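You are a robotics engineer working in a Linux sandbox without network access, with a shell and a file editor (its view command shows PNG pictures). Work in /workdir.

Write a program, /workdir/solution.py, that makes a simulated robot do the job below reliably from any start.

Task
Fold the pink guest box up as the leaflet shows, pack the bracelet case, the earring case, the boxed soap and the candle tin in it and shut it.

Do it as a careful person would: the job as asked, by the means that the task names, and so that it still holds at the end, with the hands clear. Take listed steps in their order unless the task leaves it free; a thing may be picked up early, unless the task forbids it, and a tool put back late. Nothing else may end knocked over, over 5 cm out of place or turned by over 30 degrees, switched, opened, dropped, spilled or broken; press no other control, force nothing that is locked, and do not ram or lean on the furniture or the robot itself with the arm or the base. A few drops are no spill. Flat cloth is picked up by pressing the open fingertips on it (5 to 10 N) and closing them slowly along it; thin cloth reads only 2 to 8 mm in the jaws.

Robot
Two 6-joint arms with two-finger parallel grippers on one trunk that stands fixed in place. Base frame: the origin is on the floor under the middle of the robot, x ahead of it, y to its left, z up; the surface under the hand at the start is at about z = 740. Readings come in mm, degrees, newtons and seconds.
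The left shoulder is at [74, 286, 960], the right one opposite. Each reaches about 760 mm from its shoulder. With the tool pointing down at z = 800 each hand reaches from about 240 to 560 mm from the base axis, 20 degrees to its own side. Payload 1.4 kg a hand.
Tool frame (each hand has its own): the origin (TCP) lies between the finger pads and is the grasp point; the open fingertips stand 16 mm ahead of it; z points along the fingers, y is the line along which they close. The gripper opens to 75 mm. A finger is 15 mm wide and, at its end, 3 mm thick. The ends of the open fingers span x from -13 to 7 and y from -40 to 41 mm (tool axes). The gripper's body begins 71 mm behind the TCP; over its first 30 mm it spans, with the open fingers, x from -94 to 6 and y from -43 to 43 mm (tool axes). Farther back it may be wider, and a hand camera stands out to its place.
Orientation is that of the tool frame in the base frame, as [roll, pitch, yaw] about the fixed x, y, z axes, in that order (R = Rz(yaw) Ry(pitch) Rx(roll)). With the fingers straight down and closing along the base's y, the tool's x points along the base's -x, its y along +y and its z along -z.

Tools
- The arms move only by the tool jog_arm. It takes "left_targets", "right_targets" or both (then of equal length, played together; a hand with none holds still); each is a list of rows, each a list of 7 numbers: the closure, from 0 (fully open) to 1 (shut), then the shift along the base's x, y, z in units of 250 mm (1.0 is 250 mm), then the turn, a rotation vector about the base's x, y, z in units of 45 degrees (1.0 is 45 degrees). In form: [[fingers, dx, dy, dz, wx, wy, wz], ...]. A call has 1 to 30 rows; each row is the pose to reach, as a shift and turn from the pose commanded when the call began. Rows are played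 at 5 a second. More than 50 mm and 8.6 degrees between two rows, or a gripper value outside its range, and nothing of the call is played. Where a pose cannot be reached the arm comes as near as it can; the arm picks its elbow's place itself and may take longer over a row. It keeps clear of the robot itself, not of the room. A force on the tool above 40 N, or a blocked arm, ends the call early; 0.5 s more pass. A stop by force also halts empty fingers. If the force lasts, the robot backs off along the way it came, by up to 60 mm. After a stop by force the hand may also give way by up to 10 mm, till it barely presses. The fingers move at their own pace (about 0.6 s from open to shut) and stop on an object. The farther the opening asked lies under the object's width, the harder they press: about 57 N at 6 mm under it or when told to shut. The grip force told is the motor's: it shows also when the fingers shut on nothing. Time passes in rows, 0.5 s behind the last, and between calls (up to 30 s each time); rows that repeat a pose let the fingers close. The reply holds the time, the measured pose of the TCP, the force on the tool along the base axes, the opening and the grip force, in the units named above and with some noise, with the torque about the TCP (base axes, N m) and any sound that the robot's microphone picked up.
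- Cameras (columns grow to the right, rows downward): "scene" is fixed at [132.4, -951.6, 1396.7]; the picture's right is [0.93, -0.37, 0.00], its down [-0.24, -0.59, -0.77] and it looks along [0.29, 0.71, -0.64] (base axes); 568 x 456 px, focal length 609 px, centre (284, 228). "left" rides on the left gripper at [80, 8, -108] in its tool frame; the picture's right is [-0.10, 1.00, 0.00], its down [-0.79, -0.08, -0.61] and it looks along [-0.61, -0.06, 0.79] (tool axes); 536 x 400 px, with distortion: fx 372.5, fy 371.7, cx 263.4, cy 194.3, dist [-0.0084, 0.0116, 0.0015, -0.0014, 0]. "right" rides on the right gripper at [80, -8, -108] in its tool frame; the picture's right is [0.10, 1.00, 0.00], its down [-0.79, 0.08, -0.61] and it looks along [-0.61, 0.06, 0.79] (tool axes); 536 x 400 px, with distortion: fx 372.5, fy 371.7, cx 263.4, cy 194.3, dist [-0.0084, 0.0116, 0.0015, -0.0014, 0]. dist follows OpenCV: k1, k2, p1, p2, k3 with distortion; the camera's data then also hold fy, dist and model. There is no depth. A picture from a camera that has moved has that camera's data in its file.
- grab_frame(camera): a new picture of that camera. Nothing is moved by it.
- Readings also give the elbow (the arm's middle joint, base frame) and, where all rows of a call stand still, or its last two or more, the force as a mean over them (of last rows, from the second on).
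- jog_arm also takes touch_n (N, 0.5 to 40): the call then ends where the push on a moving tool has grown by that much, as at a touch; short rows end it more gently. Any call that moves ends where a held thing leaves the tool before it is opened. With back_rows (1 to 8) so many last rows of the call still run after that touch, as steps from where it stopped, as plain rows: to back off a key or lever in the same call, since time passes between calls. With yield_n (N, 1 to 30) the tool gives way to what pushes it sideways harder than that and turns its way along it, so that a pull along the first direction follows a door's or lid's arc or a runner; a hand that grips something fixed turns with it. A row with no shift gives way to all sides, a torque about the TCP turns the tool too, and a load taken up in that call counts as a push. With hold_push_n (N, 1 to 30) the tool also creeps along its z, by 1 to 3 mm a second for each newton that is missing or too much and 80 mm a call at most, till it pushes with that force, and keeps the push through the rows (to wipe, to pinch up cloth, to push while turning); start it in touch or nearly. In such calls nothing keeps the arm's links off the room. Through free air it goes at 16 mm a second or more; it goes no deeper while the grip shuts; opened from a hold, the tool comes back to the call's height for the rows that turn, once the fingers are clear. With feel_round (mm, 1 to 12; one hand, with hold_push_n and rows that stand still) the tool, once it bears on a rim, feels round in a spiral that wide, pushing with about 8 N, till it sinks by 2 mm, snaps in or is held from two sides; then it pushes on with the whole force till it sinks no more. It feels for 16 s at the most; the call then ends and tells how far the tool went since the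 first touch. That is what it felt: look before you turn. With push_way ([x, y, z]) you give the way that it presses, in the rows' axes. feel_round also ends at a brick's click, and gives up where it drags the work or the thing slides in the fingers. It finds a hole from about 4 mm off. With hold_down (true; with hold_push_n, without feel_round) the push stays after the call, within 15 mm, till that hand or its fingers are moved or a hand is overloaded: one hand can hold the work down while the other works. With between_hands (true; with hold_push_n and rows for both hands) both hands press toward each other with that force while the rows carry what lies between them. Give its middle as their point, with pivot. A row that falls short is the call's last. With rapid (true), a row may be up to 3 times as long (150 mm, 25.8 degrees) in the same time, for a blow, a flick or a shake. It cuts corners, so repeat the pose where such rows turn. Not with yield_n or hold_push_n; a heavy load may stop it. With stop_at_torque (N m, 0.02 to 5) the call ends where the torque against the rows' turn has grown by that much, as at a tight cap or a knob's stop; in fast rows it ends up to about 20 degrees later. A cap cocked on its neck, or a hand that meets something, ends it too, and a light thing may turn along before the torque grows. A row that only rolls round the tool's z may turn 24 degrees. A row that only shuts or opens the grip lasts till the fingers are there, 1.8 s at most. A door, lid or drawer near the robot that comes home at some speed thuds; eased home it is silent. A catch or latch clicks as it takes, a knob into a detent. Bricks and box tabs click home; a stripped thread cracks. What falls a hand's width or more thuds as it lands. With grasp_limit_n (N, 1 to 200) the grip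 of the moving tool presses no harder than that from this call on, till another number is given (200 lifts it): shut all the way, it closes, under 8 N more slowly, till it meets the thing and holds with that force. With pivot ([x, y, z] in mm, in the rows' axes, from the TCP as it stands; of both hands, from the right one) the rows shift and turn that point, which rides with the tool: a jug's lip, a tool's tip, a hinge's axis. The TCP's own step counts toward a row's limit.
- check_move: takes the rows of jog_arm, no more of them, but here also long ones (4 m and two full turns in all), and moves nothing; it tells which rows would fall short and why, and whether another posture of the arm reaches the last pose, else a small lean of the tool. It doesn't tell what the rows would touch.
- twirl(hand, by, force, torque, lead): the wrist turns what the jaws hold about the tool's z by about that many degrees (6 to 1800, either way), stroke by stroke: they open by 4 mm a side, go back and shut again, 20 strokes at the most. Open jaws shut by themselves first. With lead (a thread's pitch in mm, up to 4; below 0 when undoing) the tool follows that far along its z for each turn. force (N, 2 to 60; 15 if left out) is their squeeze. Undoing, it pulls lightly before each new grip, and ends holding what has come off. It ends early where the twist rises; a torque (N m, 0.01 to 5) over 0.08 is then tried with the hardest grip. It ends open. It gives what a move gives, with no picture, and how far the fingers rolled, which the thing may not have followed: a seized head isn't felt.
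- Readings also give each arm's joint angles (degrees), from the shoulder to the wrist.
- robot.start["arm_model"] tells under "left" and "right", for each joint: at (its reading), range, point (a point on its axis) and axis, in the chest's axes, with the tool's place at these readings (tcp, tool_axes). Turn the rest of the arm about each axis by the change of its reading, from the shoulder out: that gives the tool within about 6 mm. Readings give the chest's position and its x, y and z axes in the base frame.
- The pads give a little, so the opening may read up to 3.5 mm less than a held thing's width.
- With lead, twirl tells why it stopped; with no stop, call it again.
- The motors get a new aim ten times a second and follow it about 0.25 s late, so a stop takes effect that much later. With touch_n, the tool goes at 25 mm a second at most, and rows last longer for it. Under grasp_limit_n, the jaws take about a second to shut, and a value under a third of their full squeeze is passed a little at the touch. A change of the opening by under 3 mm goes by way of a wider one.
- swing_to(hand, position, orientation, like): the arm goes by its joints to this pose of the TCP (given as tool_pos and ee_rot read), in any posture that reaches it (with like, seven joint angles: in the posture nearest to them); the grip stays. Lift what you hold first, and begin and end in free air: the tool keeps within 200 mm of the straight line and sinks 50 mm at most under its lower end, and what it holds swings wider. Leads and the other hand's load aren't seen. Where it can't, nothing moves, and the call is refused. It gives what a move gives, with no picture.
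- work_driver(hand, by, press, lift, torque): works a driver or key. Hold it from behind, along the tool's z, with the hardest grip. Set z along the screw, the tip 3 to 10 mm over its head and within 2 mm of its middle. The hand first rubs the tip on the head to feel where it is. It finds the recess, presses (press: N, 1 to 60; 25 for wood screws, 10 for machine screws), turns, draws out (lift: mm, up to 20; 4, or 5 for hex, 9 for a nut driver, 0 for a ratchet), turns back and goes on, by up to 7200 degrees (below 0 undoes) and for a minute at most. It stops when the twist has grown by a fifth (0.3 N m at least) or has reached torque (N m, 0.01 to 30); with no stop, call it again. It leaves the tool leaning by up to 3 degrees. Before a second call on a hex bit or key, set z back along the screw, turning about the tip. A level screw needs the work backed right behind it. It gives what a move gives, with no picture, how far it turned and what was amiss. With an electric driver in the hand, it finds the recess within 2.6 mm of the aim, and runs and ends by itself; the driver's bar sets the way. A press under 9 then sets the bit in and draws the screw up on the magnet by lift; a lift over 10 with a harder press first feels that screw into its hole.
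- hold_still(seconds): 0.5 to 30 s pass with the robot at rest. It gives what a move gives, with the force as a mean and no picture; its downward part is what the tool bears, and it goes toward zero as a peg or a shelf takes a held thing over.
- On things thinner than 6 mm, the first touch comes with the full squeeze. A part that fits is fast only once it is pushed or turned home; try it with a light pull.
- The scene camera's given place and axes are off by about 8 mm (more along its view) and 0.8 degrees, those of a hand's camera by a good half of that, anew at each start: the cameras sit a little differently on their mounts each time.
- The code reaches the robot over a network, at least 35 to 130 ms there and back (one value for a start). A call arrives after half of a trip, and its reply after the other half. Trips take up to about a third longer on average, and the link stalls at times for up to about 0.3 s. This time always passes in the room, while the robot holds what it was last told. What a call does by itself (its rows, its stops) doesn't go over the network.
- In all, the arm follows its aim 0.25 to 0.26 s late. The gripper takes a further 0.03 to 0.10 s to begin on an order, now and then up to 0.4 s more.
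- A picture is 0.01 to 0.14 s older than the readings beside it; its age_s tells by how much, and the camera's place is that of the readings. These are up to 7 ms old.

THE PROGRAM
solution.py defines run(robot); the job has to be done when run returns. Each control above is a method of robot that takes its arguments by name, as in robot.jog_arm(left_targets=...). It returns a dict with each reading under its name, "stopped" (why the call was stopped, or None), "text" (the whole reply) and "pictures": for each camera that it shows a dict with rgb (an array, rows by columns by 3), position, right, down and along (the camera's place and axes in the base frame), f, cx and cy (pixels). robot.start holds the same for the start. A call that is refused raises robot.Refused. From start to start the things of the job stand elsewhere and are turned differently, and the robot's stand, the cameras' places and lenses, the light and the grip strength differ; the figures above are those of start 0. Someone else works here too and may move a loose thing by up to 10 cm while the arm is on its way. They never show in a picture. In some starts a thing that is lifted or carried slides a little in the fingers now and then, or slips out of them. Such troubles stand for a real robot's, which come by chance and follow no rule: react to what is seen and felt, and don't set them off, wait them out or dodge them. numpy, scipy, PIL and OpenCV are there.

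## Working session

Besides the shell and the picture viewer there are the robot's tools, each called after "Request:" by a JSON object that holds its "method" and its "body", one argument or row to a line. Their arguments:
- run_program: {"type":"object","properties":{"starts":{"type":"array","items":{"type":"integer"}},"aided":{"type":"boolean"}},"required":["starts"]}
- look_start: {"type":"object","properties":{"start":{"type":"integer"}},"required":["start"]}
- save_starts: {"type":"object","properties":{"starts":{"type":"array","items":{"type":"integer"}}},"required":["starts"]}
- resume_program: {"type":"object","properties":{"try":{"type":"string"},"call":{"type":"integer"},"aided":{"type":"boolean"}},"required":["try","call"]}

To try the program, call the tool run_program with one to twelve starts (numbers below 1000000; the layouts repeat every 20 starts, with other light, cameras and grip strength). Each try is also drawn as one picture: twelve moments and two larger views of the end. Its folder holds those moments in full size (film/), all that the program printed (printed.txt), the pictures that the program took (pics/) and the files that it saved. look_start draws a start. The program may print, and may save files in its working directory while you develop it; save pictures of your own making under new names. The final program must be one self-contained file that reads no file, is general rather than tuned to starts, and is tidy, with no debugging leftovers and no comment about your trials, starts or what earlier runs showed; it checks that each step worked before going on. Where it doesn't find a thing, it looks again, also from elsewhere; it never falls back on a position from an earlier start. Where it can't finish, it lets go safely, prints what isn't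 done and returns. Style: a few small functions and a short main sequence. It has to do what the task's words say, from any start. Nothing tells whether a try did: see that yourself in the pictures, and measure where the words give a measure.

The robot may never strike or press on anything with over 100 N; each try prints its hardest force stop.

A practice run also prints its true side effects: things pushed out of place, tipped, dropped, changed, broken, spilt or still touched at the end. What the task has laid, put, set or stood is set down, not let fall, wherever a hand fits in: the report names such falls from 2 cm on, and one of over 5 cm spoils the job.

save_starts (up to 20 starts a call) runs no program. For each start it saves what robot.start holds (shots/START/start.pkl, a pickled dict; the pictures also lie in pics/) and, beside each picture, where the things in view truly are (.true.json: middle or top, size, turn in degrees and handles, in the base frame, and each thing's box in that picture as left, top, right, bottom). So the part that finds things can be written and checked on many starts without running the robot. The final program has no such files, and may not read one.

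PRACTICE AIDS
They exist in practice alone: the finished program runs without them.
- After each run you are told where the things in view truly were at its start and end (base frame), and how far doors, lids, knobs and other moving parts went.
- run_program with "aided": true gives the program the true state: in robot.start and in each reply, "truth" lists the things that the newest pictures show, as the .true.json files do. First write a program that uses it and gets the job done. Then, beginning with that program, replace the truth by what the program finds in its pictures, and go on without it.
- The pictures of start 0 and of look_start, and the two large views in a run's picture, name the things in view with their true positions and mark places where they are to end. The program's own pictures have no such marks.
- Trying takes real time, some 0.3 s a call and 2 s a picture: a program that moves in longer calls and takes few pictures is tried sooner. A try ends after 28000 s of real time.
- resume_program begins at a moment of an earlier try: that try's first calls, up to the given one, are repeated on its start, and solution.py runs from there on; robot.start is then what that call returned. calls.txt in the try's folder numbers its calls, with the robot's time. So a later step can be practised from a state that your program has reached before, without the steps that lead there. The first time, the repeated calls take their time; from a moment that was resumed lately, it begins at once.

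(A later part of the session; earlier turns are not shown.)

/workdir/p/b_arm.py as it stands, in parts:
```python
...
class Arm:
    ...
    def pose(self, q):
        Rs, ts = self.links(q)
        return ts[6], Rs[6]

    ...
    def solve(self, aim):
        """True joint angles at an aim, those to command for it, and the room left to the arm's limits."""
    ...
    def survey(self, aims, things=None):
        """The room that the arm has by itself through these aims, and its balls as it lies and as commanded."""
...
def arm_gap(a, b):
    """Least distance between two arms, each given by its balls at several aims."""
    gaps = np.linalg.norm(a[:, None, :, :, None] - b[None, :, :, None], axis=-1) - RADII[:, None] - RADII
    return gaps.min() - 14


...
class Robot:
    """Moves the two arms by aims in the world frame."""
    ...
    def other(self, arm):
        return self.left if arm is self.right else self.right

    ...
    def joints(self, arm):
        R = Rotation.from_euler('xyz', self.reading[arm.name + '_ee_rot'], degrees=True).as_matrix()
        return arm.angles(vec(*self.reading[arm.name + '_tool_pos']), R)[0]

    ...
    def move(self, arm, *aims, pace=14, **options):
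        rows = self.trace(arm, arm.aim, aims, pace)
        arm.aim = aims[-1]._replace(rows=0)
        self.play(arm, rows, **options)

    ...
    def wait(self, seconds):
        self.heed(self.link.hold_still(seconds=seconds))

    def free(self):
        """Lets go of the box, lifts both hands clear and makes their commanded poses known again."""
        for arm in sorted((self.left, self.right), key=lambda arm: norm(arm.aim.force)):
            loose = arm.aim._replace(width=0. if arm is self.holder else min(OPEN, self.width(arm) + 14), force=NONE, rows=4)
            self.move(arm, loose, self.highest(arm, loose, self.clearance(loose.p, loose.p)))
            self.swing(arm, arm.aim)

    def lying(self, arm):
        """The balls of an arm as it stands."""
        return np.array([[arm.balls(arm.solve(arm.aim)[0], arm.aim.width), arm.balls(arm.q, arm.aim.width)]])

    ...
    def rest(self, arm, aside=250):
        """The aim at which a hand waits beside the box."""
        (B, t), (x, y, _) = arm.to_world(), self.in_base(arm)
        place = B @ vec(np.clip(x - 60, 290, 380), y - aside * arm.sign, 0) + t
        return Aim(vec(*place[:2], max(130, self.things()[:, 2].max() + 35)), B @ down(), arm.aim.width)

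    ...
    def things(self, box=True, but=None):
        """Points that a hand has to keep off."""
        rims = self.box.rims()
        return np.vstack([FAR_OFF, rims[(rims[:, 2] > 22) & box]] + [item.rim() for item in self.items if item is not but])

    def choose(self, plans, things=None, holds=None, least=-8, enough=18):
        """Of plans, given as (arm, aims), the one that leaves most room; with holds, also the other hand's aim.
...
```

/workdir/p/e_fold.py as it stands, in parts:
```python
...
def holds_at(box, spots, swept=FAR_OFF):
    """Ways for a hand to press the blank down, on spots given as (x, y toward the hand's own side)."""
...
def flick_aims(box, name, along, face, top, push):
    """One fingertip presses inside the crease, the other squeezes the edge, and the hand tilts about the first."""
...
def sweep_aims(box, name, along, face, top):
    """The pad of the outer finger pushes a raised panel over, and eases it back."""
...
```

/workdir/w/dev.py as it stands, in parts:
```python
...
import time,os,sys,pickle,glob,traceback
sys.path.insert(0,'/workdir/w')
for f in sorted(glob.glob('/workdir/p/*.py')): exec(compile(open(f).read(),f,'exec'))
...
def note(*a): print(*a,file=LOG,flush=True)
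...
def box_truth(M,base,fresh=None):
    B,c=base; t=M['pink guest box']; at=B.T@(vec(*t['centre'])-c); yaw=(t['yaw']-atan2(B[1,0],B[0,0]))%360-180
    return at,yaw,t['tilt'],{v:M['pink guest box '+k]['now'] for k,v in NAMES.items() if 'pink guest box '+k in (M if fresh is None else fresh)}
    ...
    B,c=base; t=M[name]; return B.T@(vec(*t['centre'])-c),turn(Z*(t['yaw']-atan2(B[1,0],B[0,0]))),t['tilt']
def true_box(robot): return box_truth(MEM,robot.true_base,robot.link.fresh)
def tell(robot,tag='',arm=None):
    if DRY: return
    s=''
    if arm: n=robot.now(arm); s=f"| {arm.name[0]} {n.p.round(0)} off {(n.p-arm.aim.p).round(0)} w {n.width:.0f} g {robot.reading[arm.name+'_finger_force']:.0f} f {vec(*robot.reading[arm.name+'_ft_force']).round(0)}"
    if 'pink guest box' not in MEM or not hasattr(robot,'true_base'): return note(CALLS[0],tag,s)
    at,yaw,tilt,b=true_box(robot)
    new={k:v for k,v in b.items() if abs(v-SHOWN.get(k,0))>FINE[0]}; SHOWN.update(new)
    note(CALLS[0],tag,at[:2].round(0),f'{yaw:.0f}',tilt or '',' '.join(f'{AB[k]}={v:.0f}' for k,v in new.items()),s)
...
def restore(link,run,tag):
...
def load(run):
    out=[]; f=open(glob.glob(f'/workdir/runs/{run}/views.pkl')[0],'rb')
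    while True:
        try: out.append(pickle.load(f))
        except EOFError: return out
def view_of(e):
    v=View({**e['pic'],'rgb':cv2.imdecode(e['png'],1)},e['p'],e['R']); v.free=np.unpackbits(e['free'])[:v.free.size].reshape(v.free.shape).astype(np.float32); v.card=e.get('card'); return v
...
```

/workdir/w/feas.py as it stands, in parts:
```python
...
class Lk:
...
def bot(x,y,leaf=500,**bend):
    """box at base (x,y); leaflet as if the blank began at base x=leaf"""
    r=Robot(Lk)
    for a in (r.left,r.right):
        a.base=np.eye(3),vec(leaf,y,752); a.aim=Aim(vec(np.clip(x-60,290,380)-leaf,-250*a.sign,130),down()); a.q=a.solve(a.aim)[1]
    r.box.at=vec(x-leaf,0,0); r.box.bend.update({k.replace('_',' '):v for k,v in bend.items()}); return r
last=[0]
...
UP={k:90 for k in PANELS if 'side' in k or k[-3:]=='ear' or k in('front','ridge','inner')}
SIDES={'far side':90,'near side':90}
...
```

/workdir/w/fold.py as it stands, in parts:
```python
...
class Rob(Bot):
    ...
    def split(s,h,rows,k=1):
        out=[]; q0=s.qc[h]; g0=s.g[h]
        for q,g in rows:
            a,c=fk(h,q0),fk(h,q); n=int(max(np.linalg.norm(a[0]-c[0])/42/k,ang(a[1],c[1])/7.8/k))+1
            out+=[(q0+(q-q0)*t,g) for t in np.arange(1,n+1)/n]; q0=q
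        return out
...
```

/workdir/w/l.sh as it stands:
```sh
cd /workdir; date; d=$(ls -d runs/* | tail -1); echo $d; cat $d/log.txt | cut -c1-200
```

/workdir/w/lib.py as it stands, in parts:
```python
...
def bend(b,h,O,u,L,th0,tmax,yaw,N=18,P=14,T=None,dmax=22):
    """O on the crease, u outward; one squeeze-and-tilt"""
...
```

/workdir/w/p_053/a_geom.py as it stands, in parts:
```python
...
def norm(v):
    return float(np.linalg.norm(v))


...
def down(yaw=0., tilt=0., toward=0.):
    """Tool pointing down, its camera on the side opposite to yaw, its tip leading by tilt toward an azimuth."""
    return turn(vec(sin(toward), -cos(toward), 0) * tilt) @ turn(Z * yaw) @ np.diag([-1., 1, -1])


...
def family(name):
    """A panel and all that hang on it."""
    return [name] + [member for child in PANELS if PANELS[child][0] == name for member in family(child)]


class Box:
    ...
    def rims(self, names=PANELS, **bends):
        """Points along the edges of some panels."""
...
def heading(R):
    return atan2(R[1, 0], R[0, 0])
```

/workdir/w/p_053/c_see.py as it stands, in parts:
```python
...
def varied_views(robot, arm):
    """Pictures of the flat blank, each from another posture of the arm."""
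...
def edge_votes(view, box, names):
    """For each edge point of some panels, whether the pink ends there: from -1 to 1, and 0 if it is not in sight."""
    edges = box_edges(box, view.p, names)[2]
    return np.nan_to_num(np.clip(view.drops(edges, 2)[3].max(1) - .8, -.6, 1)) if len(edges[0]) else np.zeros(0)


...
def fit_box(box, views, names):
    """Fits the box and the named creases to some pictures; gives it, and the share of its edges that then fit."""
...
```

```bash
cd /workdir; cp w/p_053/e_fold.py p/e_fold.py; cat > w/t41.py <<'E'
from feas import *
for run,at in (('053_start123',(-9,0)),('053_start124',(-4,0))):
    class L: start=Lk.start; Refused=Exception
    r=restore(L,run,'find_items'); r.box.at=vec(*at,0); r.box.bend['far side']=19
    for a in (r.left,r.right): a.aim=r.rest(a); a.q=a.solve(a.aim)[1]
    name='far side'; top=155; box=r.box
    keys=list(product((r.right,r.left),(66,75,50,20,-10),(90,-90)))
    plans=[(arm,sweep_aims(box,name,-along*arm.sign,face*arm.sign,top)) for arm,along,face in keys]
    swept = np.vstack([box.rims(family(name), **{name: bend}) for bend in (90, (90 + top) / 2, top)])
    arm,aims,hold=r.choose(plans,r.things(False),holds_at(box,[(0, 82), (20, 82), (0, 110), (20, 125), (55, 95)],swept))
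    k=[i for i,p in enumerate(plans) if p[1] is aims][0]
    print(run,arm.name,keys[k][1:],'room',last[0],'hold',hold.p,heading(hold.R@down()),np.degrees(np.arccos(-hold.R[2,2])),len(aims))
    o=r.other(arm); ob=o.survey([hold])[1]
    for i,a in list(enumerate(aims))[20:]:
        room,b=arm.survey([a]); g=np.linalg.norm(b[0,:,:,None]-ob[0,:,None],axis=-1)-RADII[:,None]-RADII; j=np.unravel_index(g.argmin(),g.shape)
        print(i,a.p,round(room),round(arm_gap(b,ob)),j[0],BALLS[j[1]],BALLS[j[2]]) if i%2==0 else 0
    print(arm.solve(aims[-8])[1],o.solve(hold)[1])
E
cd w; python3 t41.py; sed -n 8,32p ../runs/053_start124/log.txt | cut -c1-160
```

```text
053_start123 right (50, 90) room 13.985808336730658 hold [ -9. 110.   0.] -45.30388830833396 32.0 36
20 [ 20. -50.  37.] 53 28 0 [  6. -83.  35. -83.   5.   0.] [  6. -83. -35. -83.   5.   0.]
22 [ 11.  -50.   30.9] 44 28 0 [  4. -60.   0.   0.  35.   0.] [  4. -60.   0.   0.  35.   0.]
24 [  5.3 -50.   24.6] 16 26 0 [  4. -60.   0.   0.  35.   0.] [  4. -60.   0.   0.  35.   0.]
26 [  2.5 -50.   20.4] -6 25 0 [  4. -60.   0.   0.  35.   0.] [  4. -60.   0.   0.  35.   0.]
28 [  1.3 -50.   18.2] -13 25 0 [  4. -60.   0.   0.  35.   0.] [  4. -60.   0.   0.  35.   0.]
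30 [ 11.6 -50.   31.3] 54 28 0 [  4. -60.   0.   0.  35.   0.] [  4. -60.   0.   0.  35.   0.]
32 [ 26.1 -50.   39.6] 79 26 0 [  6. -83.  35. -83.   5.   0.] [  6. -83. -35. -83.   5.   0.]
34 [ 41.9 -50.   40.8] 99 25 0 [  6. -83.  35. -83.   5.   0.] [  6. -83. -35. -83.   5.   0.]
[ 27.2  21.2 139.5  40.2  83.3 -62.2] [ 51.2  42.5 115.6   8.1  74.8   0.5]
053_start124 left (75, 90) room 14.42087696879945 hold [ -4. -82.   0.] 45.30388830833396 32.0 36
20 [25. 75. 37.] 46 40 1 [  6. -83.  35. -83.   5.   0.] [  6. -83.  35. -83.   5.   0.]
22 [16.  75.  30.9] 37 38 1 [  6. -83.  35. -83.   5.   0.] [  6. -83.  35. -83.   5.   0.]
24 [10.3 75.  24.6] 15 18 1 [  4. -60.   0.   0.  35.   0.] [  6. -83.  35. -83.   5.   0.]
26 [ 7.5 75.  20.4] 0 6 1 [  4. -60.   0.   0.  35.   0.] [  6. -83.  35. -83.   5.   0.]
28 [ 6.3 75.  18.2] -6 4 1 [  4. -60.   0.   0.  35.   0.] [  6. -83.  35. -83.   5.   0.]
30 [16.6 75.  31.3] 45 39 1 [  6. -83.  35. -83.   5.   0.] [  6. -83.  35. -83.   5.   0.]
32 [31.1 75.  39.6] 67 42 0 [  6. -83. -35. -83.   5.   0.] [  6. -83.  35. -83.   5.   0.]
34 [46.9 75.  40.8] 81 37 0 [  6. -83. -35. -83.   5.   0.] [  6. -83.  35. -83.   5.   0.]
[ 64.2  59.2  75.2  56.9  78.3 -26.7] [  0.6  20.5 144.7  14.1  60.9 -50.5]
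    confirm candle t [  69. -437.   12.] 0.69 0.65 err [-1.8 -1.3  1.9] -0 tilt 2/0
    confirm bracelet [ 31. 437.   5.] 0.68 0.67 err [ 0.2  1.7 -0.6] -0 tilt 6/7
    confirm earring  [ -6. 291.   9.] 0.57 0.62 err [ 1.5  1.3 -1. ] 1 tilt 3/0
KEPT find_items 91 143.1 cpu 59
94 edge [ 1. -1.] 0   | r [109. -67.  -5.] off [ 2. -1. -4.] w 63 g 12 f [ 5.  2. 13.]
96 held [ 0. -1.] 0  Sf=4 | r [ 83. -68.  -0.] off [-24.  -2.   1.] w 15 g 0 f [2. 2. 6.]
101 see [-0. -1.] 0.0 q0.75 err [-0.  -0.7] -0.3 Sf=3/4
104 edge [ 2. -1.] 0   | r [108. -64.  -5.] off [ 2.  3. -3.] w 64 g 9 f [-3. -1. 15.]
106 held [-7. -0.] 0  Sf=16 | r [ 88. -65.   3.] off [-19.   2.   4.] w 25 g 0 f [4. 3. 6.]
111 see [-7. -1.] 0.3 q0.78 err [-0.3 -0.5] -0.0 Sf=16/16
   ! 116 ["left hand out of reach, approached as far as the arm can: row 29 (row 29: the arm would meet the robot's body; short by 6.0 mm and 1.0 degrees)"]
RETRY HeldUp('the left arm fell short') ['attempt', 'fold_sides', 'fold_up', 'sweep', 'move', 'play']
116 retry [-8. -0.] 0  Sf=147 Eff=-26 Ebf=-26 
126 see [-29.  27.] 0.3 q0.15 err [-20.   27.5] -1.1 Sn=-28/0 Efn=5/-0 Ebn=0/0
128 see [-28.   2.] 4.1 q0.42 err [-18.9   2. ] 2.8 Sn=3/0 Efn=-33/-0 Ebn=0/0
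130 see [-27.   2.] 4.3 q0.41 err [-18.1   2.5] 3.0 Sn=-8/0 Efn=-5/-0 Ebn=-5/0
134 see [-8.  1.] 0.9 q0.79 err [0.9 0.6] -0.4 Sf=20/83 Eff=18/-19 Ebf=15/-19
   ! 138 ["left hand out of reach, approached as far as the arm can: row 29 (row 29: the arm would meet the robot's body; short by 7.0 mm and 1.0 degrees)"]
RETRY HeldUp('the left arm fell short') ['attempt', 'fold_sides', 'fold_up', 'sweep', 'move', 'play']
138 retry [-10.  -0.] 1  Sf=155 Eff=-56 Ebf=-56 
148 see [-11.   0.] 1.4 q0.69 err [-1.1 -0.6] 0.1 Sn=-12/0 Efn=2/-0 Ebn=5/0
152 see [-7.  2.] 1.5 q0.70 err [3.3 0.6] 0.1 Sf=7/90 Eff=33/-35 Ebf=7/-35
   closing 59 3.2
   closing 48 3.3
   closing 31 0.8
```

```bash
cd /workdir; cat > w/t42.py <<'E'
from feas import *
class L: start=Lk.start; Refused=Exception
r=restore(L,'053_start121','failed')
V=load('053_start121'); print([(e['call'],e['arm'][0]) for e in V[-8:]])
for e in V[-4:]: print(e['q'])
r.left.aim=r.rest(r.left); r.left.q=r.left.solve(r.left.aim)[1]
def fly(arm,aim,over):
    t,q,s=arm.solve(aim); room,b=arm.survey([aim]); p,R=arm.pose(q); print(q,round(room),round(arm_gap(b,r.lying(r.left))),p,R[:,2]*10,R[:,0]*10)
r.fly=fly; dev.take=lambda *a:0
list(varied_views(r,r.right))
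E
cd w; python3 t42.py
```

```text
[(171, 'l'), (173, 'l'), (175, 'l'), (177, 'l'), (180, 'r'), (182, 'r'), (184, 'r'), (186, 'r')]
[ 7.3 19.9 93.  66.6 90.9 99.2]
[ 14.8 -13.9 135.1  47.4  79.9 106.1]
[11.9 18.1 87.1 70.6 81.1 71. ]
[ 21.3 -11.1 119.7  76.3  89.9  67.5]
[ -0.8  34.7  91.5  73.4  55.9 111.2] 25 233 [ 416.7 -177.9  897.8] [-2.7  5.6 -7.8] [5.3 7.6 3.7]
[ 3.9 24.7 88.  70.7 89.9 79.2] 57 183 [ 413.2 -232.3  921.4] [ -0.6  -0.  -10. ] [-2.5  9.7  0.1]
[ 15.  -13.8 137.   45.6  79.4  89.2] 91 195 [ 271.6 -166.8  907.4] [ 1.4  2.3 -9.6] [-3.   9.4  1.8]
[11.2 16.7 90.1 69.2 81.1 53.1] 62 186 [ 379.5 -174.9  965.2] [ 0.4  1.6 -9.9] [-7.5  6.6  0.8]
[ 21.1 -13.  122.6  75.9  90.   50. ] 41 228 [ 197.5 -210.7  955.2] [ -0.9  -0.3 -10. ] [-8.7  4.8  0.6]
[  6.8 -16.6 147.8  40.4 113.8   4.7] 52 293 [ 224.6 -344.6  865. ] [ 1.8 -3.8 -9.1] [-9.8 -0.4 -1.8]
[  3.4  21.   84.5  78.4  89.6 -10. ] 34 280 [ 367.  -288.1  962. ] [ -0.7   0.  -10. ] [-9.7 -2.3  0.7]
[30.2 37.9 75.7 73.1 97.4 -4.5] 50 88 [ 382.9 -140.9  893.2] [-0.4 -1.7 -9.8] [-8.2 -5.6  1.3]
[-15.6  33.7  79.9  75.4  85.8 -78. ] 43 388 [ 405.9 -428.9  898. ] [-1.3  1.1 -9.9] [-4.7 -8.8 -0.4]
[ -9.4  16.9 101.7  65.1  88.7 -63.1] 74 346 [ 355.6 -384.7  908.9] [ -0.6   0.3 -10. ] [-5.9 -8.1  0.1]
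[ -9.7  29.7  75.8  78.6  86.1 -72.3] 33 353 [ 421.9 -393.2  940.5] [ -0.6   0.8 -10. ] [-4.6 -8.9 -0.4]
[  0.5  28.6  86.9  76.4 102.6 -85.6] 40 307 [ 404.  -376.2  919.5] [-2.  -2.2 -9.6] [-0.2 -9.7  2.3]
```

```bash
cd /workdir; cat > w/t43.py <<'E'
import sys,os; os.makedirs('/tmp/x',exist_ok=True); os.chdir('/tmp/x'); sys.path.insert(0,'/workdir/w')
from dev import *
out=[]
for run in sys.argv[2:]:
    groups=[]
    for e in load(run):
        if e['tag'].startswith('see 0') and (not groups or groups[-1][-1]['tag']!=e['tag']): groups.append([])
        if e['tag'].startswith('see'): groups[-1].append(e)
    for g in groups:
        names=[n for n in g[0]['tag'][6:].split(',') if n]; box=Box(); box.at,box.yaw,box.bend=g[0]['box']
        if len(g)<2 or 'pink guest box' not in g[-1]['truth']: continue
        views=[view_of(e) for e in g]
        at,yaw,tilt,b=box_truth(g[-1]['truth'],g[-1]['true_base'])
        if b.get('ridge',0)<60: b['inner']=b.get('inner',0)+b.get('ridge',0)
        fitted,share=fit_box(box,views,names)
        sh=[]
        for n in names:
            v=np.concatenate([edge_votes(view,fitted,[n]) for view in views]); sh.append(((v>0).sum(),(v!=0).sum()))
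        err=[fitted.bend[n]-b.get(n,np.nan) for n in names]
        out.append((run,g[0]['call'],len(g),share,(fitted.at-at)[:2],fitted.yaw-yaw,names,err,sh,[b.get(n,np.nan) for n in names]))
pickle.dump(out,open(sys.argv[1],'wb'))
E
cd w; (python3 t43.py /tmp/s0.pkl 053_start124 053_start126 053_start127 053_start132 046_start108 046_start119 > /tmp/o0.txt 2>&1 & python3 t43.py /tmp/s1.pkl 053_start133 053_start137 053_start123 046_start102 046_start105 046_start110 046_start111 046_start115 > /tmp/o1.txt 2>&1; wait); cat /tmp/o0.txt /tmp/o1.txt; python3 - <<'E'
import pickle,numpy as np
np.set_printoptions(precision=0,suppress=True)
O=pickle.load(open('/tmp/s0.pkl','rb'))+pickle.load(open('/tmp/s1.pkl','rb'))
print(len(O))
good={}
for run,call,n,share,d,dy,names,err,sh,tr in O:
    bad=np.linalg.norm(d)>5 or any(abs(e)>7 for e in err)
    if bad: print(run,call,n,f'{share:.2f}',d,round(dy),*[f'{k}:{t:.0f}{e:+.0f} {s[0]}/{s[1]}' for k,e,s,t in zip(names,err,sh,tr)])
    else:
        for k,s,t in zip(names,sh,tr): good.setdefault((k,t>45),[]).append((round(s[0]/(s[1]+4),2),int(s[1])))
for k,v in good.items(): print(k,len(v),[(float(a),b) for a,b in sorted(v)[:4]],np.median([a for a,b in v]))
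print(np.percentile([o[3] for o in O],[2,5,10,50])*100)
E
```

```text
316
053_start124 124 4 0.41 [-18.   2.] 3 near side:0-8 0/0 near front ear:-0-5 0/0 near back ear:0-5 0/0
053_start124 132 2 0.79 [1. 1.] 0 far side:83-63 61/61 far front ear:-19+37 40/62 far back ear:-19+34 30/50
053_start124 146 2 0.69 [-1. -1.] 0 near side:0-12 0/0 near front ear:-0+2 1/1 near back ear:0+5 0/1
053_start124 150 2 0.70 [3. 1.] 0 far side:90-83 70/73 far front ear:-35+69 32/62 far back ear:-35+42 21/59
053_start124 176 2 0.63 [-0. -1.] 0 near side:0-19 0/0 near front ear:0-42 1/9 near back ear:0+5 0/1
053_start124 222 3 0.52 [-5.  1.] 0 far side:88-5 69/74
053_start127 361 2 0.81 [-2.  5.] 0 flap:69-1 32/62
053_start127 465 2 0.59 [ 1. -0.] 0 back:88-3 36/37 lid:94+66 36/52
053_start132 177 4 0.32 [17.  0.] -1 near side:88-34 67/107 near front ear:-35+29 7/57 near back ear:-33+21 8/40
053_start132 190 4 0.25 [13. -3.] -1 near side:88-33 69/110 near front ear:-35+25 4/63 near back ear:-33+17 13/55
053_start132 203 4 0.30 [17. -5.] -1 near side:88-35 69/108 near front ear:-35+24 6/60 near back ear:-33+18 6/46
046_start108 270 4 0.45 [ -0. -57.] 0 inner:87-40 46/129
046_start119 445 4 0.19 [-14.   2.] 1 near wing:1-42 43/72
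046_start119 460 4 0.15 [-17.  -0.] 4 near wing:1-23 20/75
046_start119 475 4 0.18 [-13.   2.] 1 near wing:1-42 44/72
046_start119 490 4 0.18 [-14.   2.] 1 near wing:1-42 43/72
053_start137 246 2 0.58 [-6.  0.] -1 inner:21+2 57/69
046_start102 210 2 0.69 [ 2. -0.] 0 near side:78-1 67/90 near back ear:-35+43 0/11
046_start105 266 2 0.78 [ 2. -0.] 0 near side:89-8 73/73 near front ear:79-77 25/32
046_start105 340 2 0.69 [-0.  5.] 1 front:51+5 66/88
046_start105 349 2 0.61 [-1.  5.] 0 inner:106-16 0/0
046_start105 376 4 0.19 [-6. 54.] 2 front:9+85 27/44
046_start105 389 4 0.13 [ 0. 39.] 0 inner:112+1 0/0
046_start105 402 4 0.14 [ 1. 39.] 0 inner:112-2 0/0
046_start110 561 2 0.65 [-5.  1.] 0 back:29+4 2/2 lid:-1-7 0/2
('far side', False) 32 [(0.66, 64), (0.72, 63), (0.78, 64), (0.82, 24)] 0.9
('far side', True) 57 [(0.65, 13), (0.68, 15), (0.68, 103), (0.76, 54)] 0.88
('far front ear', False) 22 [(0.0, 13), (0.58, 62), (0.6, 41), (0.61, 24)] 0.825
('far back ear', False) 22 [(0.69, 47), (0.83, 19), (0.83, 50), (0.88, 28)] 0.9
('near side', False) 26 [(0.13, 106), (0.16, 105), (0.39, 57), (0.45, 71)] 0.655
('near side', True) 64 [(0.21, 35), (0.4, 76), (0.46, 70), (0.47, 71)] 0.82
('near front ear', False) 23 [(0.6, 31), (0.61, 32), (0.65, 36), (0.67, 51)] 0.83
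('near back ear', False) 24 [(0.3, 6), (0.52, 62), (0.54, 55), (0.64, 62)] 0.8
('inner', False) 37 [(0.62, 72), (0.68, 71), (0.69, 63), (0.69, 71)] 0.87
('front', True) 8 [(0.26, 62), (0.28, 79), (0.4, 87), (0.41, 87)] 0.44999999999999996
('near wing', False) 22 [(0.27, 52), (0.62, 57), (0.65, 64), (0.74, 76)] 0.855
('near wing', True) 7 [(0.77, 102), (0.81, 99), (0.83, 121), (0.85, 101)] 0.85
('far wing', False) 17 [(0.56, 87), (0.58, 86), (0.71, 38), (0.75, 49)] 0.89
('far wing', True) 8 [(0.61, 55), (0.84, 33), (0.85, 35), (0.86, 47)] 0.865
('flap', False) 13 [(0.56, 68), (0.56, 68), (0.65, 62), (0.73, 73)] 0.81
('flap', True) 6 [(0.36, 57), (0.54, 42), (0.67, 71), (0.68, 67)] 0.675
('back', False) 18 [(0.26, 15), (0.38, 22), (0.48, 27), (0.53, 28)] 0.6699999999999999
('lid', False) 18 [(0.0, 8), (0.0, 10), (0.05, 16), (0.07, 41)] 0.505
('back', True) 4 [(0.77, 69), (0.79, 52), (0.84, 64), (0.9, 54)] 0.815
('lid', True) 4 [(0.9, 66), (0.93, 80), (0.94, 62), (0.95, 69)] 0.935
('far back ear', True) 5 [(0.82, 45), (0.85, 49), (0.87, 56), (0.88, 47)] 0.87
('near back ear', True) 5 [(0.79, 20), (0.79, 24), (0.81, 22), (0.82, 24)] 0.81
('far front ear', True) 5 [(0.54, 61), (0.59, 40), (0.64, 49), (0.66, 40)] 0.64
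('near front ear', True) 5 [(0.68, 27), (0.75, 16), (0.76, 17), (0.79, 25)] 0.76
[21. 56. 61. 78.]
```

```bash
cd /workdir; grep -B1 'force on the tool passed' runs/0[2-5]*/log.txt | grep -v '^--' | sed -e 's/the force on the tool passed its limit//' -e 's/(the readings.*//' -e 's/^runs.//' -e 's/log.txt//' | cut -c1-150 | tail -60; sed -n '/KEPT find_items/,/KEPT fold_sides/p' runs/053_start137/log.txt | cut -c1-130 | tail -14
```

```text
022_start6/-      [-59.   1.  -2.] 177.0 0 Ebn=1
022_start6/:   ! 9 ['stops so far: 1, the hardest at 40 N', 'stopped in row 3 (right hand):  at 40 N 
045_start0/-333 see far wing [-25. 145.] -3   
045_start0/:   ! 338 ['stops so far: 1, the hardest at 40 N', 'stopped (right hand):  at 40 N 
046_start105/-KEPT fold_back_ears 205 426.9 cpu 101
046_start105/:   ! 209 ['stopped in row 3 (left hand):  at 40 N 
046_start105/-217 see [-92.  61.] -2.4 q0.66 err [-0.2 -0.5] 0.2 I=6/5
046_start105/:   ! 221 ['stopped in row 3 (left hand):  at 42 N 
046_start105/-229 see [-91.  59.] -3.0 q0.67 err [-0.1  0.3] -0.3 I=12/11
046_start105/:   ! 233 ['stopped in row 3 (left hand):  at 42 N 
046_start108/-258 rolled [37. -7.] -2  Sn=87 Efn=89 Eff=89 F=88 T=64 I=82 | l [26. 72. 23.] off [ 1. -5.  9.] w 32
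046_start108/:   ! 259 ['stopped in row 4 (left hand):  at 40 N 
046_start108/:RETRY HeldUp('stopped in row 4 (left hand):  at 40 N 
046_start110/-151 see [-19.   1.] 0.8 q0.68 err [0.3 0.1] 0.3 Sf=-0/0
046_start110/:   ! 153 ['stopped in row 5 (left hand):  at 40 N 
046_start110/-171 see [-18.   2.] 0.9 q0.67 err [-0.1  1.4] 0.3 Sf=-0/0
046_start110/:   ! 173 ['stopped in row 5 (left hand):  at 40 N 
050_start108/:   ! 285 ['stopped in row 5 (left hand):  at 40 N 
053_start127/-192 edge [-66.  36.] -3   | l [-66. 209.  -4.] off [ 1.  6. -3.] w 61 g 8 f [-3.  2. 17.]
053_start127/:   ! 193 ['stopped in row 3 (left hand):  at 45 N 
053_start127/-204 edge [-65.  34.] -3  T=4 I=4 | l [-65. 203.  -4.] off [-2.  3. -3.] w 65 g 10 f [ 5. -1. 15.]
053_start127/:   ! 205 ['stopped in row 3 (left hand):  at 63 N 
053_start137/-145 edge [30.  0.] 0   | l [-79. -12.  -1.] off [-3. -0.  0.] w 64 g 14 f [-0.  0. 18.]
053_start137/:   ! 146 ['stopped in row 3 (left hand):  at 40 N 
116 top [ 1. -1.] 0  Sf=148 Eff=-30 Ebf=-30 | r [  8. -66.  16.] off [-3.  0. -2.] w 75 g 0 f [ 8.  1. 16.]
123 see [2. 2.] -0.7 q0.89 err [0.7 3. ] -0.7 Sf=94/92 Eff=-38/-39 Ebf=-39/-39
bring [345.5 -19.9] [32.5 -0.1  0. ] 1
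130 see [33.  0.] 0.2 q0.88 err [-0.1  0.2] 0.2 Sf=90/89
134 edge [32.  0.] 0  Sf=89 | l [-77. -11.  -1.] off [-3. -0.  0.] w 67 g 13 f [ 1. -5. 17.]
136 held [31.  0.] 0  Sn=7 Ebf=-39 | l [-46. -13.   0.] off [27. -3.  2.] w 0 g 38 f [ 4. -2. 14.]
141 see [30. -1.] 0.2 q0.88 err [-1.2 -1.1] 0.2 Sn=7/7
   closing 65 7.7
145 edge [30.  0.] 0   | l [-79. -12.  -1.] off [-3. -0.  0.] w 64 g 14 f [-0.  0. 18.]
   ! 146 ['stopped in row 3 (left hand): the force on the tool passed its limit at 40 N (the readings are from after the stop); th
154 see [30. -1.] 0.9 q0.82 err [-0.2 -0.7] -0.1 Sn=19/19
159 top [31.  0.] 1  Sn=146 Efn=-25 Eff=-39 Ebn=-25 | r [ 19. -68.  19.] off [-2. -1.  1.] w 75 g 1 f [-8. -3. 15.]
166 see [31.  1.] 1.1 q0.88 err [0.2 1.2] 0.1 Sn=88/89 Efn=-32/-33 Ebn=-32/-33
KEPT fold_sides 166 336.9 cpu 99
```

```bash
cd /workdir; cat > solution.py <<'E'
import sys; sys.path.insert(0,'/workdir/w'); import dev
from dev import *
def run(link):
    r=restore(link,'053_start127','fold_back_ears'); box=r.box; arm=r.left
    note(box.at,box.yaw); tell(r,'start')
    plans=[(arm, flick_aims(box,'inner',-along*arm.sign,face*arm.sign,42,18)) for along,face in product((-8,8),(90,-90))]
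    _,aims,_=r.choose(plans,r.things(False)); k=[i for i,p in enumerate(plans) if p[1] is aims][0]; note('plan',k,aims[0].R)
    face=(90,-90)[k%2]; ims=[]
    for along in ((-8,8)[k//2],np.sign(aims[0].R[0,0])*20):
        A=flick_aims(box,'inner',-along*arm.sign,face*arm.sign,42,18)
        A=[a._replace(width=a.width) for a in A]
        try:
            r.fly(arm,A[0]); r.move(arm,*A[1:3]); tell(r,f'down {along}',arm)
            wide=lambda top:flick_aims(box,'inner',-along*arm.sign,face*arm.sign,top,18)[6]
            for top in (15,28,34,38,42,46):
                a=wide(top); a=a._replace(p=a.p+a.R[:,1]*np.sign(a.lever)*(a.width-75)/2,width=75.,rows=3,lever=np.sign(a.lever)*37.5)
                r.move(arm,a); r.wait(.5); tell(r,f'tilt {top}',arm); n=r.now(arm); note('     true tilt',np.degrees(np.arccos(-n.R[2,2])).round(1),r.reading['left_wrist_torque'],r.joints(arm))
            ims.append(r.link.grab_frame(camera='scene')['pictures']['scene']['rgb'])
            r.move(arm,*A[7:])
        except HeldUp: r.free()
    cv2.imwrite('/workdir/w/a.png',np.hstack(ims)[...,::-1])
E
```

```text
(no output)
```

Request:
{"method": "resume_program", "body": {
  "try": "053_start127",
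  "call": 189,
  "aided": true
}}

```text
start 127: the program crashed; ended at 406 s after 0 calls; force stops 0; side effects: none; picture: runs/056_start127/film.png
truly, at the start (base frame, mm): pink guest box middle [437.0, -130.0, 750.0], turned -179.0 degrees; bracelet case middle [398.0, 242.0, 760.0], turned -168.0 degrees; pink guest box inside top [437.0, -132.0, 752.0], turned -179.0 degrees; earring case middle [346.0, 342.0, 753.0], turned 101.0 degrees; boxed soap middle [541.0, 215.0, 760.0], turned 92.0 degrees; candle tin middle [571.0, -512.0, 762.0], turned -60.0 degrees; pink guest box right front ear middle [323.0, -14.0, 750.0], turned to -0.0 degrees (shut 90.0, open 0.0); pink guest box inner wall middle [435.0, 47.0, 750.0], turned to 0.0 degrees (shut 90.0, open 0.0); pink guest box wall top middle [435.0, 18.0, 750.0], turned to -0.0 degrees (shut 90.0, open 0.0); pink guest box right lid wing middle [336.0, -366.0, 750.0], turned to 0.0 degrees (shut 90.0, open 0.0); pink guest box front wall middle [436.0, -12.0, 750.0], turned to -0.0 degrees (shut 90.0, open 0.0); pink guest box lid flap middle [440.0, -470.0, 750.0], turned to 0.0 degrees (shut 90.0, open 0.0); pink guest box lid middle [439.0, -361.0, 750.0], turned to 0.0 degrees (shut 90.0, open 0.0); pink guest box right side middle [324.0, -131.0, 750.0], turned to 0.0 degrees (shut 90.0, open 0.0); pink guest box right back ear middle [325.0, -249.0, 750.0], turned to 0.0 degrees (shut 90.0, open 0.0); pink guest box left front ear middle [549.0, -12.0, 750.0], turned to -0.0 degrees (shut 90.0, open 0.0)
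truly, at the end (base frame, mm): pink guest box middle [371.0, -97.0, 750.0], turned 178.0 degrees; bracelet case middle [398.0, 242.0, 760.0], turned -168.0 degrees; pink guest box inside top [371.0, -98.0, 752.0], turned 178.0 degrees; earring case middle [346.0, 342.0, 753.0], turned 101.0 degrees; boxed soap middle [541.0, 215.0, 760.0], turned 92.0 degrees; candle tin middle [571.0, -512.0, 762.0], turned -60.0 degrees; pink guest box lid middle [365.0, -328.0, 750.0], turned to 0.0 degrees (shut 90.0, open 0.0); pink guest box right lid wing middle [262.0, -328.0, 751.0], turned to 0.0 degrees (shut 90.0, open 0.0); pink guest box inner wall middle [376.0, 81.0, 751.0], turned to -0.0 degrees (shut 90.0, open 0.0); pink guest box lid flap middle [362.0, -436.0, 750.0], turned to 0.0 degrees (shut 90.0, open 0.0); pink guest box wall top middle [375.0, 52.0, 751.0], turned to -0.0 degrees (shut 90.0, open 0.0); pink guest box right front ear middle [278.0, 22.0, 776.0], turned to -17.1 degrees (shut 90.0, open 0.0); pink guest box back wall middle [368.0, -215.0, 750.0], turned to -0.0 degrees (shut 90.0, open 0.0); pink guest box right back ear middle [310.0, -183.0, 779.0], turned to 90.2 degrees (shut 90.0, open 0.0); pink guest box left lid wing middle [468.0, -334.0, 751.0], turned to 0.0 degrees (shut 90.0, open 0.0); pink guest box front wall middle [374.0, 22.0, 751.0], turned to 0.5 degrees (shut 90.0, open 0.0)
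truly, parts that move: pink guest box right front ear turns from 90 (shut) to 0 (open) degrees: -0 at the start, -40 to -0 on the way, -17.1 at the end; pink guest box inner wall turns from 90 (shut) to 0 (open) degrees: 0 at the start, 0 to 0 on the way, -0 at the end; pink guest box wall top turns from 90 (shut) to 0 (open) degrees: -0 at the start, -0 to -0 on the way, -0 at the end; pink guest box right lid wing turns from 90 (shut) to 0 (open) degrees: 0 at the start, 0 to 0 on the way, 0 at the end; pink guest box front wall turns from 90 (shut) to 0 (open) degrees: -0 at the start, -0 to 0.5 on the way, 0.5 at the end; pink guest box lid flap turns from 90 (shut) to 0 (open) degrees: 0 at the start, 0 to 0 on the way, 0 at the end; pink guest box lid turns from 90 (shut) to 0 (open) degrees: 0 at the start, -0.2 to 0.1 on the way, 0 at the end; pink guest box right side turns from 90 (shut) to 0 (open) degrees: 0 at the start, 0 to 150.1 on the way, 86.5 at the end
Traceback (most recent call last):
  File "solution.py", line 7, in run
    _,aims,_=r.choose(plans,r.things(False)); k=[i for i,p in enumerate(plans) if p[1] is aims][0]; note('plan',k,aims[0].R)
             ~~~~~~~~^^^^^^^^^^^^^^^^^^^^^^^
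  File "/workdir/p/b_arm.py", line 394, in choose
    raise NoRoom('the hands have no room')
dev.NoRoom: the hands have no room
```

```bash
cd /workdir; sh w/l.sh | cut -c1-200
```

```text
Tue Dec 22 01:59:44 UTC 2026
runs/056_start127
[-66.2  34.7   0. ] -2.1931974631032887
189 start [-66.  34.] -3  Efn=-17 Ebn=90 
room None -inf
```

```bash
cd /workdir; cat > w/t44.py <<'E'
from feas import *
def tab(name,alongs,arms,tops,xs,ys,bend,thr):
    print(name,thr,list(xs))
    for y in ys:
        s=f'{y:5d} '
        for x in xs:
            r=bot(x,y,**bend); keys=list(product(tops,arms,alongs,(90,-90)))
            plans=[(getattr(r,a),flick_aims(r.box,name,-al*getattr(r,a).sign,f*getattr(r,a).sign,t,18)) for t,a,al,f in keys]
            el=[min(a.solve(x)[1][2] for x in p[2:7]) for a,p in plans]
            order=sorted(range(len(plans)),key=lambda i:el[i]<thr)
            try:
                _,aims,_=r.choose([plans[i] for i in order],r.things(False)); k=[i for i,p in enumerate(plans) if p[1] is aims][0]
                s+=f'| {keys[k][1][0]} t{keys[k][0]} a{keys[k][2]:3d} e{el[k]:3.0f} r{last[0]:3.0f}'
            except Failed: s+='|  ---                 '
        print(s,flush=True)
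Robot.fly=lambda *a:0
if sys.argv[1]=='0':
  for thr in (0,55):
    tab('inner',(-8,8),('left','right'),(42,37,33),(340,360,380,400,420),(45,0,-45,-90,-130),SIDES,thr)
  tab('near side',(66,75,50,20,-10),('right','left'),(33,),(380,420,460,500),(45,0,-45,-90,-130,-190),{},55)
else:
  for thr in (0,55):
    tab('far side',(66,75,50,20,-10),('right','left'),(33,),(285,340,380,400,420),(45,0,-45,-90,-130,-180),{},thr)
  for n in('far wing','near wing','flap'): tab(n,(0,20,-20),('right','left'),(33,),(340,380,400,420),(45,0,-36),UP,55)
E
cd w; (python3 t44.py 0 > /tmp/o0.txt 2>&1 & python3 t44.py 1 > /tmp/o1.txt 2>&1; wait); cat /tmp/o0.txt /tmp/o1.txt
```

```text
inner 0 [340, 360, 380, 400, 420]
   45 | l t42 a -8 e 93 r 18| l t42 a -8 e 88 r 18| l t42 a -8 e 82 r 18| l t42 a -8 e 75 r 18| l t42 a -8 e 68 r 18
    0 | l t42 a -8 e 82 r 18| l t42 a -8 e 76 r 18| l t42 a -8 e 70 r 18| l t42 a -8 e 62 r 18| l t42 a -8 e 52 r 18
  -45 | l t42 a -8 e 68 r 18| l t42 a -8 e 61 r 18| l t42 a -8 e 52 r 18| l t42 a -8 e 40 r 18| l t37 a -8 e 39 r 18
  -90 | l t42 a -8 e 47 r 18| l t37 a -8 e 49 r 18| l t33 a -8 e 48 r 18| l t33 a -8 e 35 r 14|  ---                 
 -130 | l t33 a -8 e 45 r 18| r t42 a -8 e 58 r 15| r t42 a -8 e 49 r 15| r t42 a  8 e 46 r 15|  ---                 
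inner 55 [340, 360, 380, 400, 420]
   45 | l t42 a -8 e 93 r 18| l t42 a -8 e 88 r 18| l t42 a -8 e 82 r 18| l t42 a -8 e 75 r 18| l t42 a -8 e 68 r 18
    0 | l t42 a -8 e 82 r 18| l t42 a -8 e 76 r 18| l t42 a -8 e 70 r 18| l t42 a -8 e 62 r 18| l t37 a -8 e 60 r 18
  -45 | l t42 a -8 e 68 r 18| l t42 a -8 e 61 r 18| l t37 a -8 e 61 r 18| l t33 a -8 e 59 r 18| l t37 a -8 e 39 r 18
  -90 | l t37 a -8 e 58 r 18| l t33 a -8 e 58 r 18| l t33 a -8 e 48 r 18| l t33 a -8 e 35 r 13|  ---                 
 -130 | l t33 a -8 e 45 r 18| r t42 a -8 e 58 r 15| r t42 a  8 e 57 r 15| r t42 a  8 e 46 r 15|  ---                 
near side 55 [380, 420, 460, 500]
   45 | r t33 a 20 e 45 r 16| l t33 a 66 e 76 r 18| l t33 a 66 e 58 r 18| l t33 a 75 e 58 r 18
    0 | r t33 a-10 e 53 r 15| r t33 a 66 e 64 r 18| r t33 a 66 e 41 r 18|  ---                 
  -45 | l t33 a 20 e 45 r 16| r t33 a 66 e 76 r 18| r t33 a 66 e 58 r 18| r t33 a 75 e 58 r 18
  -90 | l t33 a 66 e 46 r 16| r t33 a 66 e 95 r 18| r t33 a 66 e 81 r 18| r t33 a 66 e 63 r 18
 -130 | r t33 a-10 e 91 r 12| r t33 a 66 e 98 r 18| r t33 a 66 e 84 r 18| r t33 a 66 e 67 r 18
 -190 | r t33 a-10 e100 r 10| r t33 a 66 e 99 r 18| r t33 a 66 e 85 r 18| r t33 a 66 e 68 r 18
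far side 0 [285, 340, 380, 400, 420]
   45 | r t33 a 66 e 72 r 18| r t33 a 66 e 47 r 18| l t33 a 66 e 58 r 18| l t33 a 66 e 46 r 18| l t33 a 66 e 57 r 18
    0 | r t33 a 66 e 84 r 18| r t33 a 66 e 65 r 18| r t33 a 66 e 41 r 18| r t33 a 75 e 61 r 18| r t33 a 66 e 46 r 18
  -45 | r t33 a 66 e 94 r 18| r t33 a 66 e 76 r 18| r t33 a 66 e 58 r 18| r t33 a 66 e 46 r 18| r t33 a 66 e 57 r 18
  -90 | r t33 a 66 e102 r 18| r t33 a 66 e 85 r 18| r t33 a 66 e 69 r 18| r t33 a 66 e 59 r 18| r t33 a 66 e 46 r 18
 -130 | r t33 a 66 e107 r 18| r t33 a 66 e 90 r 18| r t33 a 66 e 76 r 18| r t33 a 66 e 67 r 18| r t33 a 66 e 56 r 18
 -180 | r t33 a 66 e112 r 18| r t33 a 66 e 96 r 18| r t33 a 66 e 81 r 18| r t33 a 66 e 73 r 18| r t33 a 66 e 63 r 18
far side 55 [285, 340, 380, 400, 420]
   45 | r t33 a 66 e 72 r 18| l t33 a 66 e 76 r 18| l t33 a 66 e 58 r 18| l t33 a 66 e 67 r 18| l t33 a 66 e 57 r 18
    0 | r t33 a 66 e 84 r 18| r t33 a 66 e 65 r 18| r t33 a 66 e 41 r 18| r t33 a 75 e 61 r 18| r t33 a 66 e 46 r 18
  -45 | r t33 a 66 e 94 r 18| r t33 a 66 e 76 r 18| r t33 a 66 e 58 r 18| r t33 a 66 e 67 r 18| r t33 a 66 e 57 r 18
  -90 | r t33 a 66 e102 r 18| r t33 a 66 e 85 r 18| r t33 a 66 e 69 r 18| r t33 a 66 e 59 r 18| r t33 a 66 e 63 r 18
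 -130 | r t33 a 66 e107 r 18| r t33 a 66 e 90 r 18| r t33 a 66 e 76 r 18| r t33 a 66 e 67 r 18| r t33 a 66 e 56 r 18
 -180 | r t33 a 66 e112 r 18| r t33 a 66 e 96 r 18| r t33 a 66 e 81 r 18| r t33 a 66 e 73 r 18| r t33 a 66 e 63 r 18
far wing 55 [340, 380, 400, 420]
   45 | r t33 a  0 e 94 r 18| r t33 a  0 e 80 r 18| r t33 a  0 e 72 r 18| r t33 a  0 e 62 r 18
    0 | r t33 a  0 e 99 r 18| r t33 a  0 e 85 r 18| r t33 a  0 e 77 r 18| r t33 a  0 e 68 r 18
  -36 | r t33 a  0 e101 r 18| r t33 a  0 e 88 r 18| r t33 a  0 e 80 r 18| r t33 a  0 e 71 r 18
near wing 55 [340, 380, 400, 420]
   45 |  ---                 | r t33 a  0 e100 r 18| r t33 a  0 e101 r 18| r t33 a  0 e 94 r 18
    0 |  ---                 | r t33 a-20 e102 r 17| r t33 a  0 e102 r 18| r t33 a  0 e 96 r 18
  -36 |  ---                 | r t33 a-20 e105 r 14| r t33 a  0 e102 r 18| r t33 a  0 e 95 r 18
flap 55 [340, 380, 400, 420]
   45 | r t33 a  0 e111 r 18| r t33 a  0 e100 r 18| r t33 a  0 e 94 r 18| r t33 a  0 e 88 r 18
    0 | r t33 a  0 e117 r 18| r t33 a  0 e106 r 18| r t33 a  0 e100 r 18| r t33 a  0 e 93 r 18
  -36 | r t33 a  0 e119 r 18| r t33 a  0 e108 r 18| r t33 a  0 e102 r 18| r t33 a  0 e 96 r 18
```

```bash
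cd /workdir; cat > solution.py <<'E'
import sys; sys.path.insert(0,'/workdir/w'); import dev
from dev import *
def run(link):
    r=restore(link,'053_start132','failed'); box=r.box
    e=[e for e in load('053_start132') if e['call']>170][0]; box.at,box.yaw,box.bend=e['box']; note(box.at,box.yaw,box.bend['far side'])
    name='far side'; top=155
    plans=[(arm,sweep_aims(box,name,-along*arm.sign,face*arm.sign,top)) for arm,along,face in product((r.right,r.left),(66,75,50,20,-10),(90,-90))]
    swept = np.vstack([box.rims(family(name), **{name: bend}) for bend in (90, (90 + top) / 2, top)])
    arm,aims,hold=r.choose(plans,r.things(False),holds_at(box,[(0, 82), (20, 82), (0, 110), (20, 125), (55, 95)],swept))
    o=r.other(arm); o.aim=hold; o.q=o.solve(hold)[1]; arm.aim=aims[0]; arm.q=arm.solve(aims[0])[1]
    note(hold.p,heading(hold.R@down()),aims[0].p,heading(aims[0].R@down())); tell(r,'0',arm); tell(r,'0',o); FINE[0]=.5
    r.link.grab_frame(camera='scene'); ims=[]
    try:
        for k in range(1,len(aims)-7,3):
            r.move(arm,*aims[k:min(k+3,len(aims)-7)]); tell(r,f'{k} {arm.aim.force}',arm); tell(r,'      ',o)
            if k in(19,25): ims.append(r.link.grab_frame(camera='right')['pictures']['right']['rgb'])
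    except HeldUp: tell(r,'held',arm)
    ims.append(r.link.grab_frame(camera='right')['pictures']['right']['rgb'])
    cv2.imwrite('/workdir/w/a.png',np.hstack(ims)[...,::-1])
E
```

```text
(no output)
```

Request:
{"method": "resume_program", "body": {
  "try": "053_start132",
  "call": 168,
  "aided": true
}}

```text
start 132: the program ran to its end; ended at 348 s after 14 calls; force stops 0; side effects: packing board is still touched; guest box is still touched; guest box left side is still touched; picture: runs/057_start132/film.png
truly, at the start (base frame, mm): pink guest box middle [493.0, -57.0, 750.0], turned 179.0 degrees; bracelet case middle [379.0, 294.0, 760.0], turned -4.0 degrees; pink guest box inside top [493.0, -58.0, 752.0], turned 179.0 degrees; earring case middle [471.0, 206.0, 762.0], turned -119.0 degrees; boxed soap middle [572.0, 376.0, 757.0], turned -115.0 degrees; candle tin middle [606.0, -427.0, 762.0], turned -88.0 degrees; pink guest box right front ear middle [381.0, 62.0, 750.0], turned to -0.0 degrees (shut 90.0, open 0.0); pink guest box right lid wing middle [388.0, -290.0, 750.0], turned to 0.0 degrees (shut 90.0, open 0.0); pink guest box inner wall middle [495.0, 121.0, 750.0], turned to 0.0 degrees (shut 90.0, open 0.0); pink guest box wall top middle [495.0, 92.0, 750.0], turned to -0.0 degrees (shut 90.0, open 0.0); pink guest box lid flap middle [489.0, -396.0, 750.0], turned to 0.0 degrees (shut 90.0, open 0.0); pink guest box front wall middle [494.0, 62.0, 750.0], turned to -0.0 degrees (shut 90.0, open 0.0); pink guest box lid middle [490.0, -288.0, 750.0], turned to 0.0 degrees (shut 90.0, open 0.0); pink guest box right side middle [380.0, -55.0, 750.0], turned to -0.0 degrees (shut 90.0, open 0.0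); pink guest box right back ear middle [379.0, -173.0, 750.0], turned to 0.0 degrees (shut 90.0, open 0.0); pink guest box left front ear middle [607.0, 60.0, 750.0], turned to -0.0 degrees (shut 90.0, open 0.0)
truly, at the end (base frame, mm): pink guest box middle [349.0, -54.0, 750.0], turned 165.0 degrees; bracelet case middle [379.0, 294.0, 760.0], turned -4.0 degrees; pink guest box inside top [349.0, -55.0, 752.0], turned 165.0 degrees; boxed soap middle [572.0, 376.0, 757.0], turned -115.0 degrees; candle tin middle [606.0, -427.0, 762.0], turned -88.0 degrees; pink guest box front wall middle [380.0, 61.0, 751.0], turned to 0.4 degrees (shut 90.0, open 0.0); pink guest box left back ear middle [403.0, -190.0, 777.0], turned to 0.1 degrees (shut 90.0, open 0.0); pink guest box wall top middle [388.0, 90.0, 751.0], turned to 0.0 degrees (shut 90.0, open 0.0); pink guest box back wall middle [318.0, -168.0, 750.0], turned to 0.1 degrees (shut 90.0, open 0.0); pink guest box left side middle [434.0, -77.0, 777.0], turned to 86.2 degrees (shut 90.0, open 0.0); pink guest box inner wall middle [395.0, 118.0, 751.0], turned to 0.0 degrees (shut 90.0, open 0.0); pink guest box left front ear middle [465.0, 37.0, 777.0], turned to -0.1 degrees (shut 90.0, open 0.0); pink guest box right front ear middle [278.0, 82.0, 777.0], turned to -34.8 degrees (shut 90.0, open 0.0); packing board middle [493.0, -78.0, 744.0], turned -91.0 degrees; pink guest box right back ear middle [220.0, -136.0, 777.0], turned to -32.7 degrees (shut 90.0, open 0.0); pink guest box lid middle [289.0, -277.0, 750.0], turned to -0.1 degrees (shut 90.0, open 0.0)
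truly, parts that move: pink guest box right front ear turns from 90 (shut) to 0 (open) degrees: -0 at the start, -34.8 to -0 on the way, -34.8 at the end; pink guest box right lid wing turns from 90 (shut) to 0 (open) degrees: 0 at the start, 0 to 0 on the way, 0 at the end; pink guest box inner wall turns from 90 (shut) to 0 (open) degrees: 0 at the start, 0 to 0 on the way, 0 at the end; pink guest box wall top turns from 90 (shut) to 0 (open) degrees: -0 at the start, -0 to -0 on the way, 0 at the end; pink guest box lid flap turns from 90 (shut) to 0 (open) degrees: 0 at the start, 0 to 0 on the way, 0 at the end; pink guest box front wall turns from 90 (shut) to 0 (open) degrees: -0 at the start, -0 to 2 on the way, 0.4 at the end; pink guest box lid turns from 90 (shut) to 0 (open) degrees: 0 at the start, -0.1 to 0 on the way, -0.1 at the end; pink guest box right side turns from 90 (shut) to 0 (open) degrees: -0 at the start, -0 to 88.7 on the way, 88.5 at the end
```

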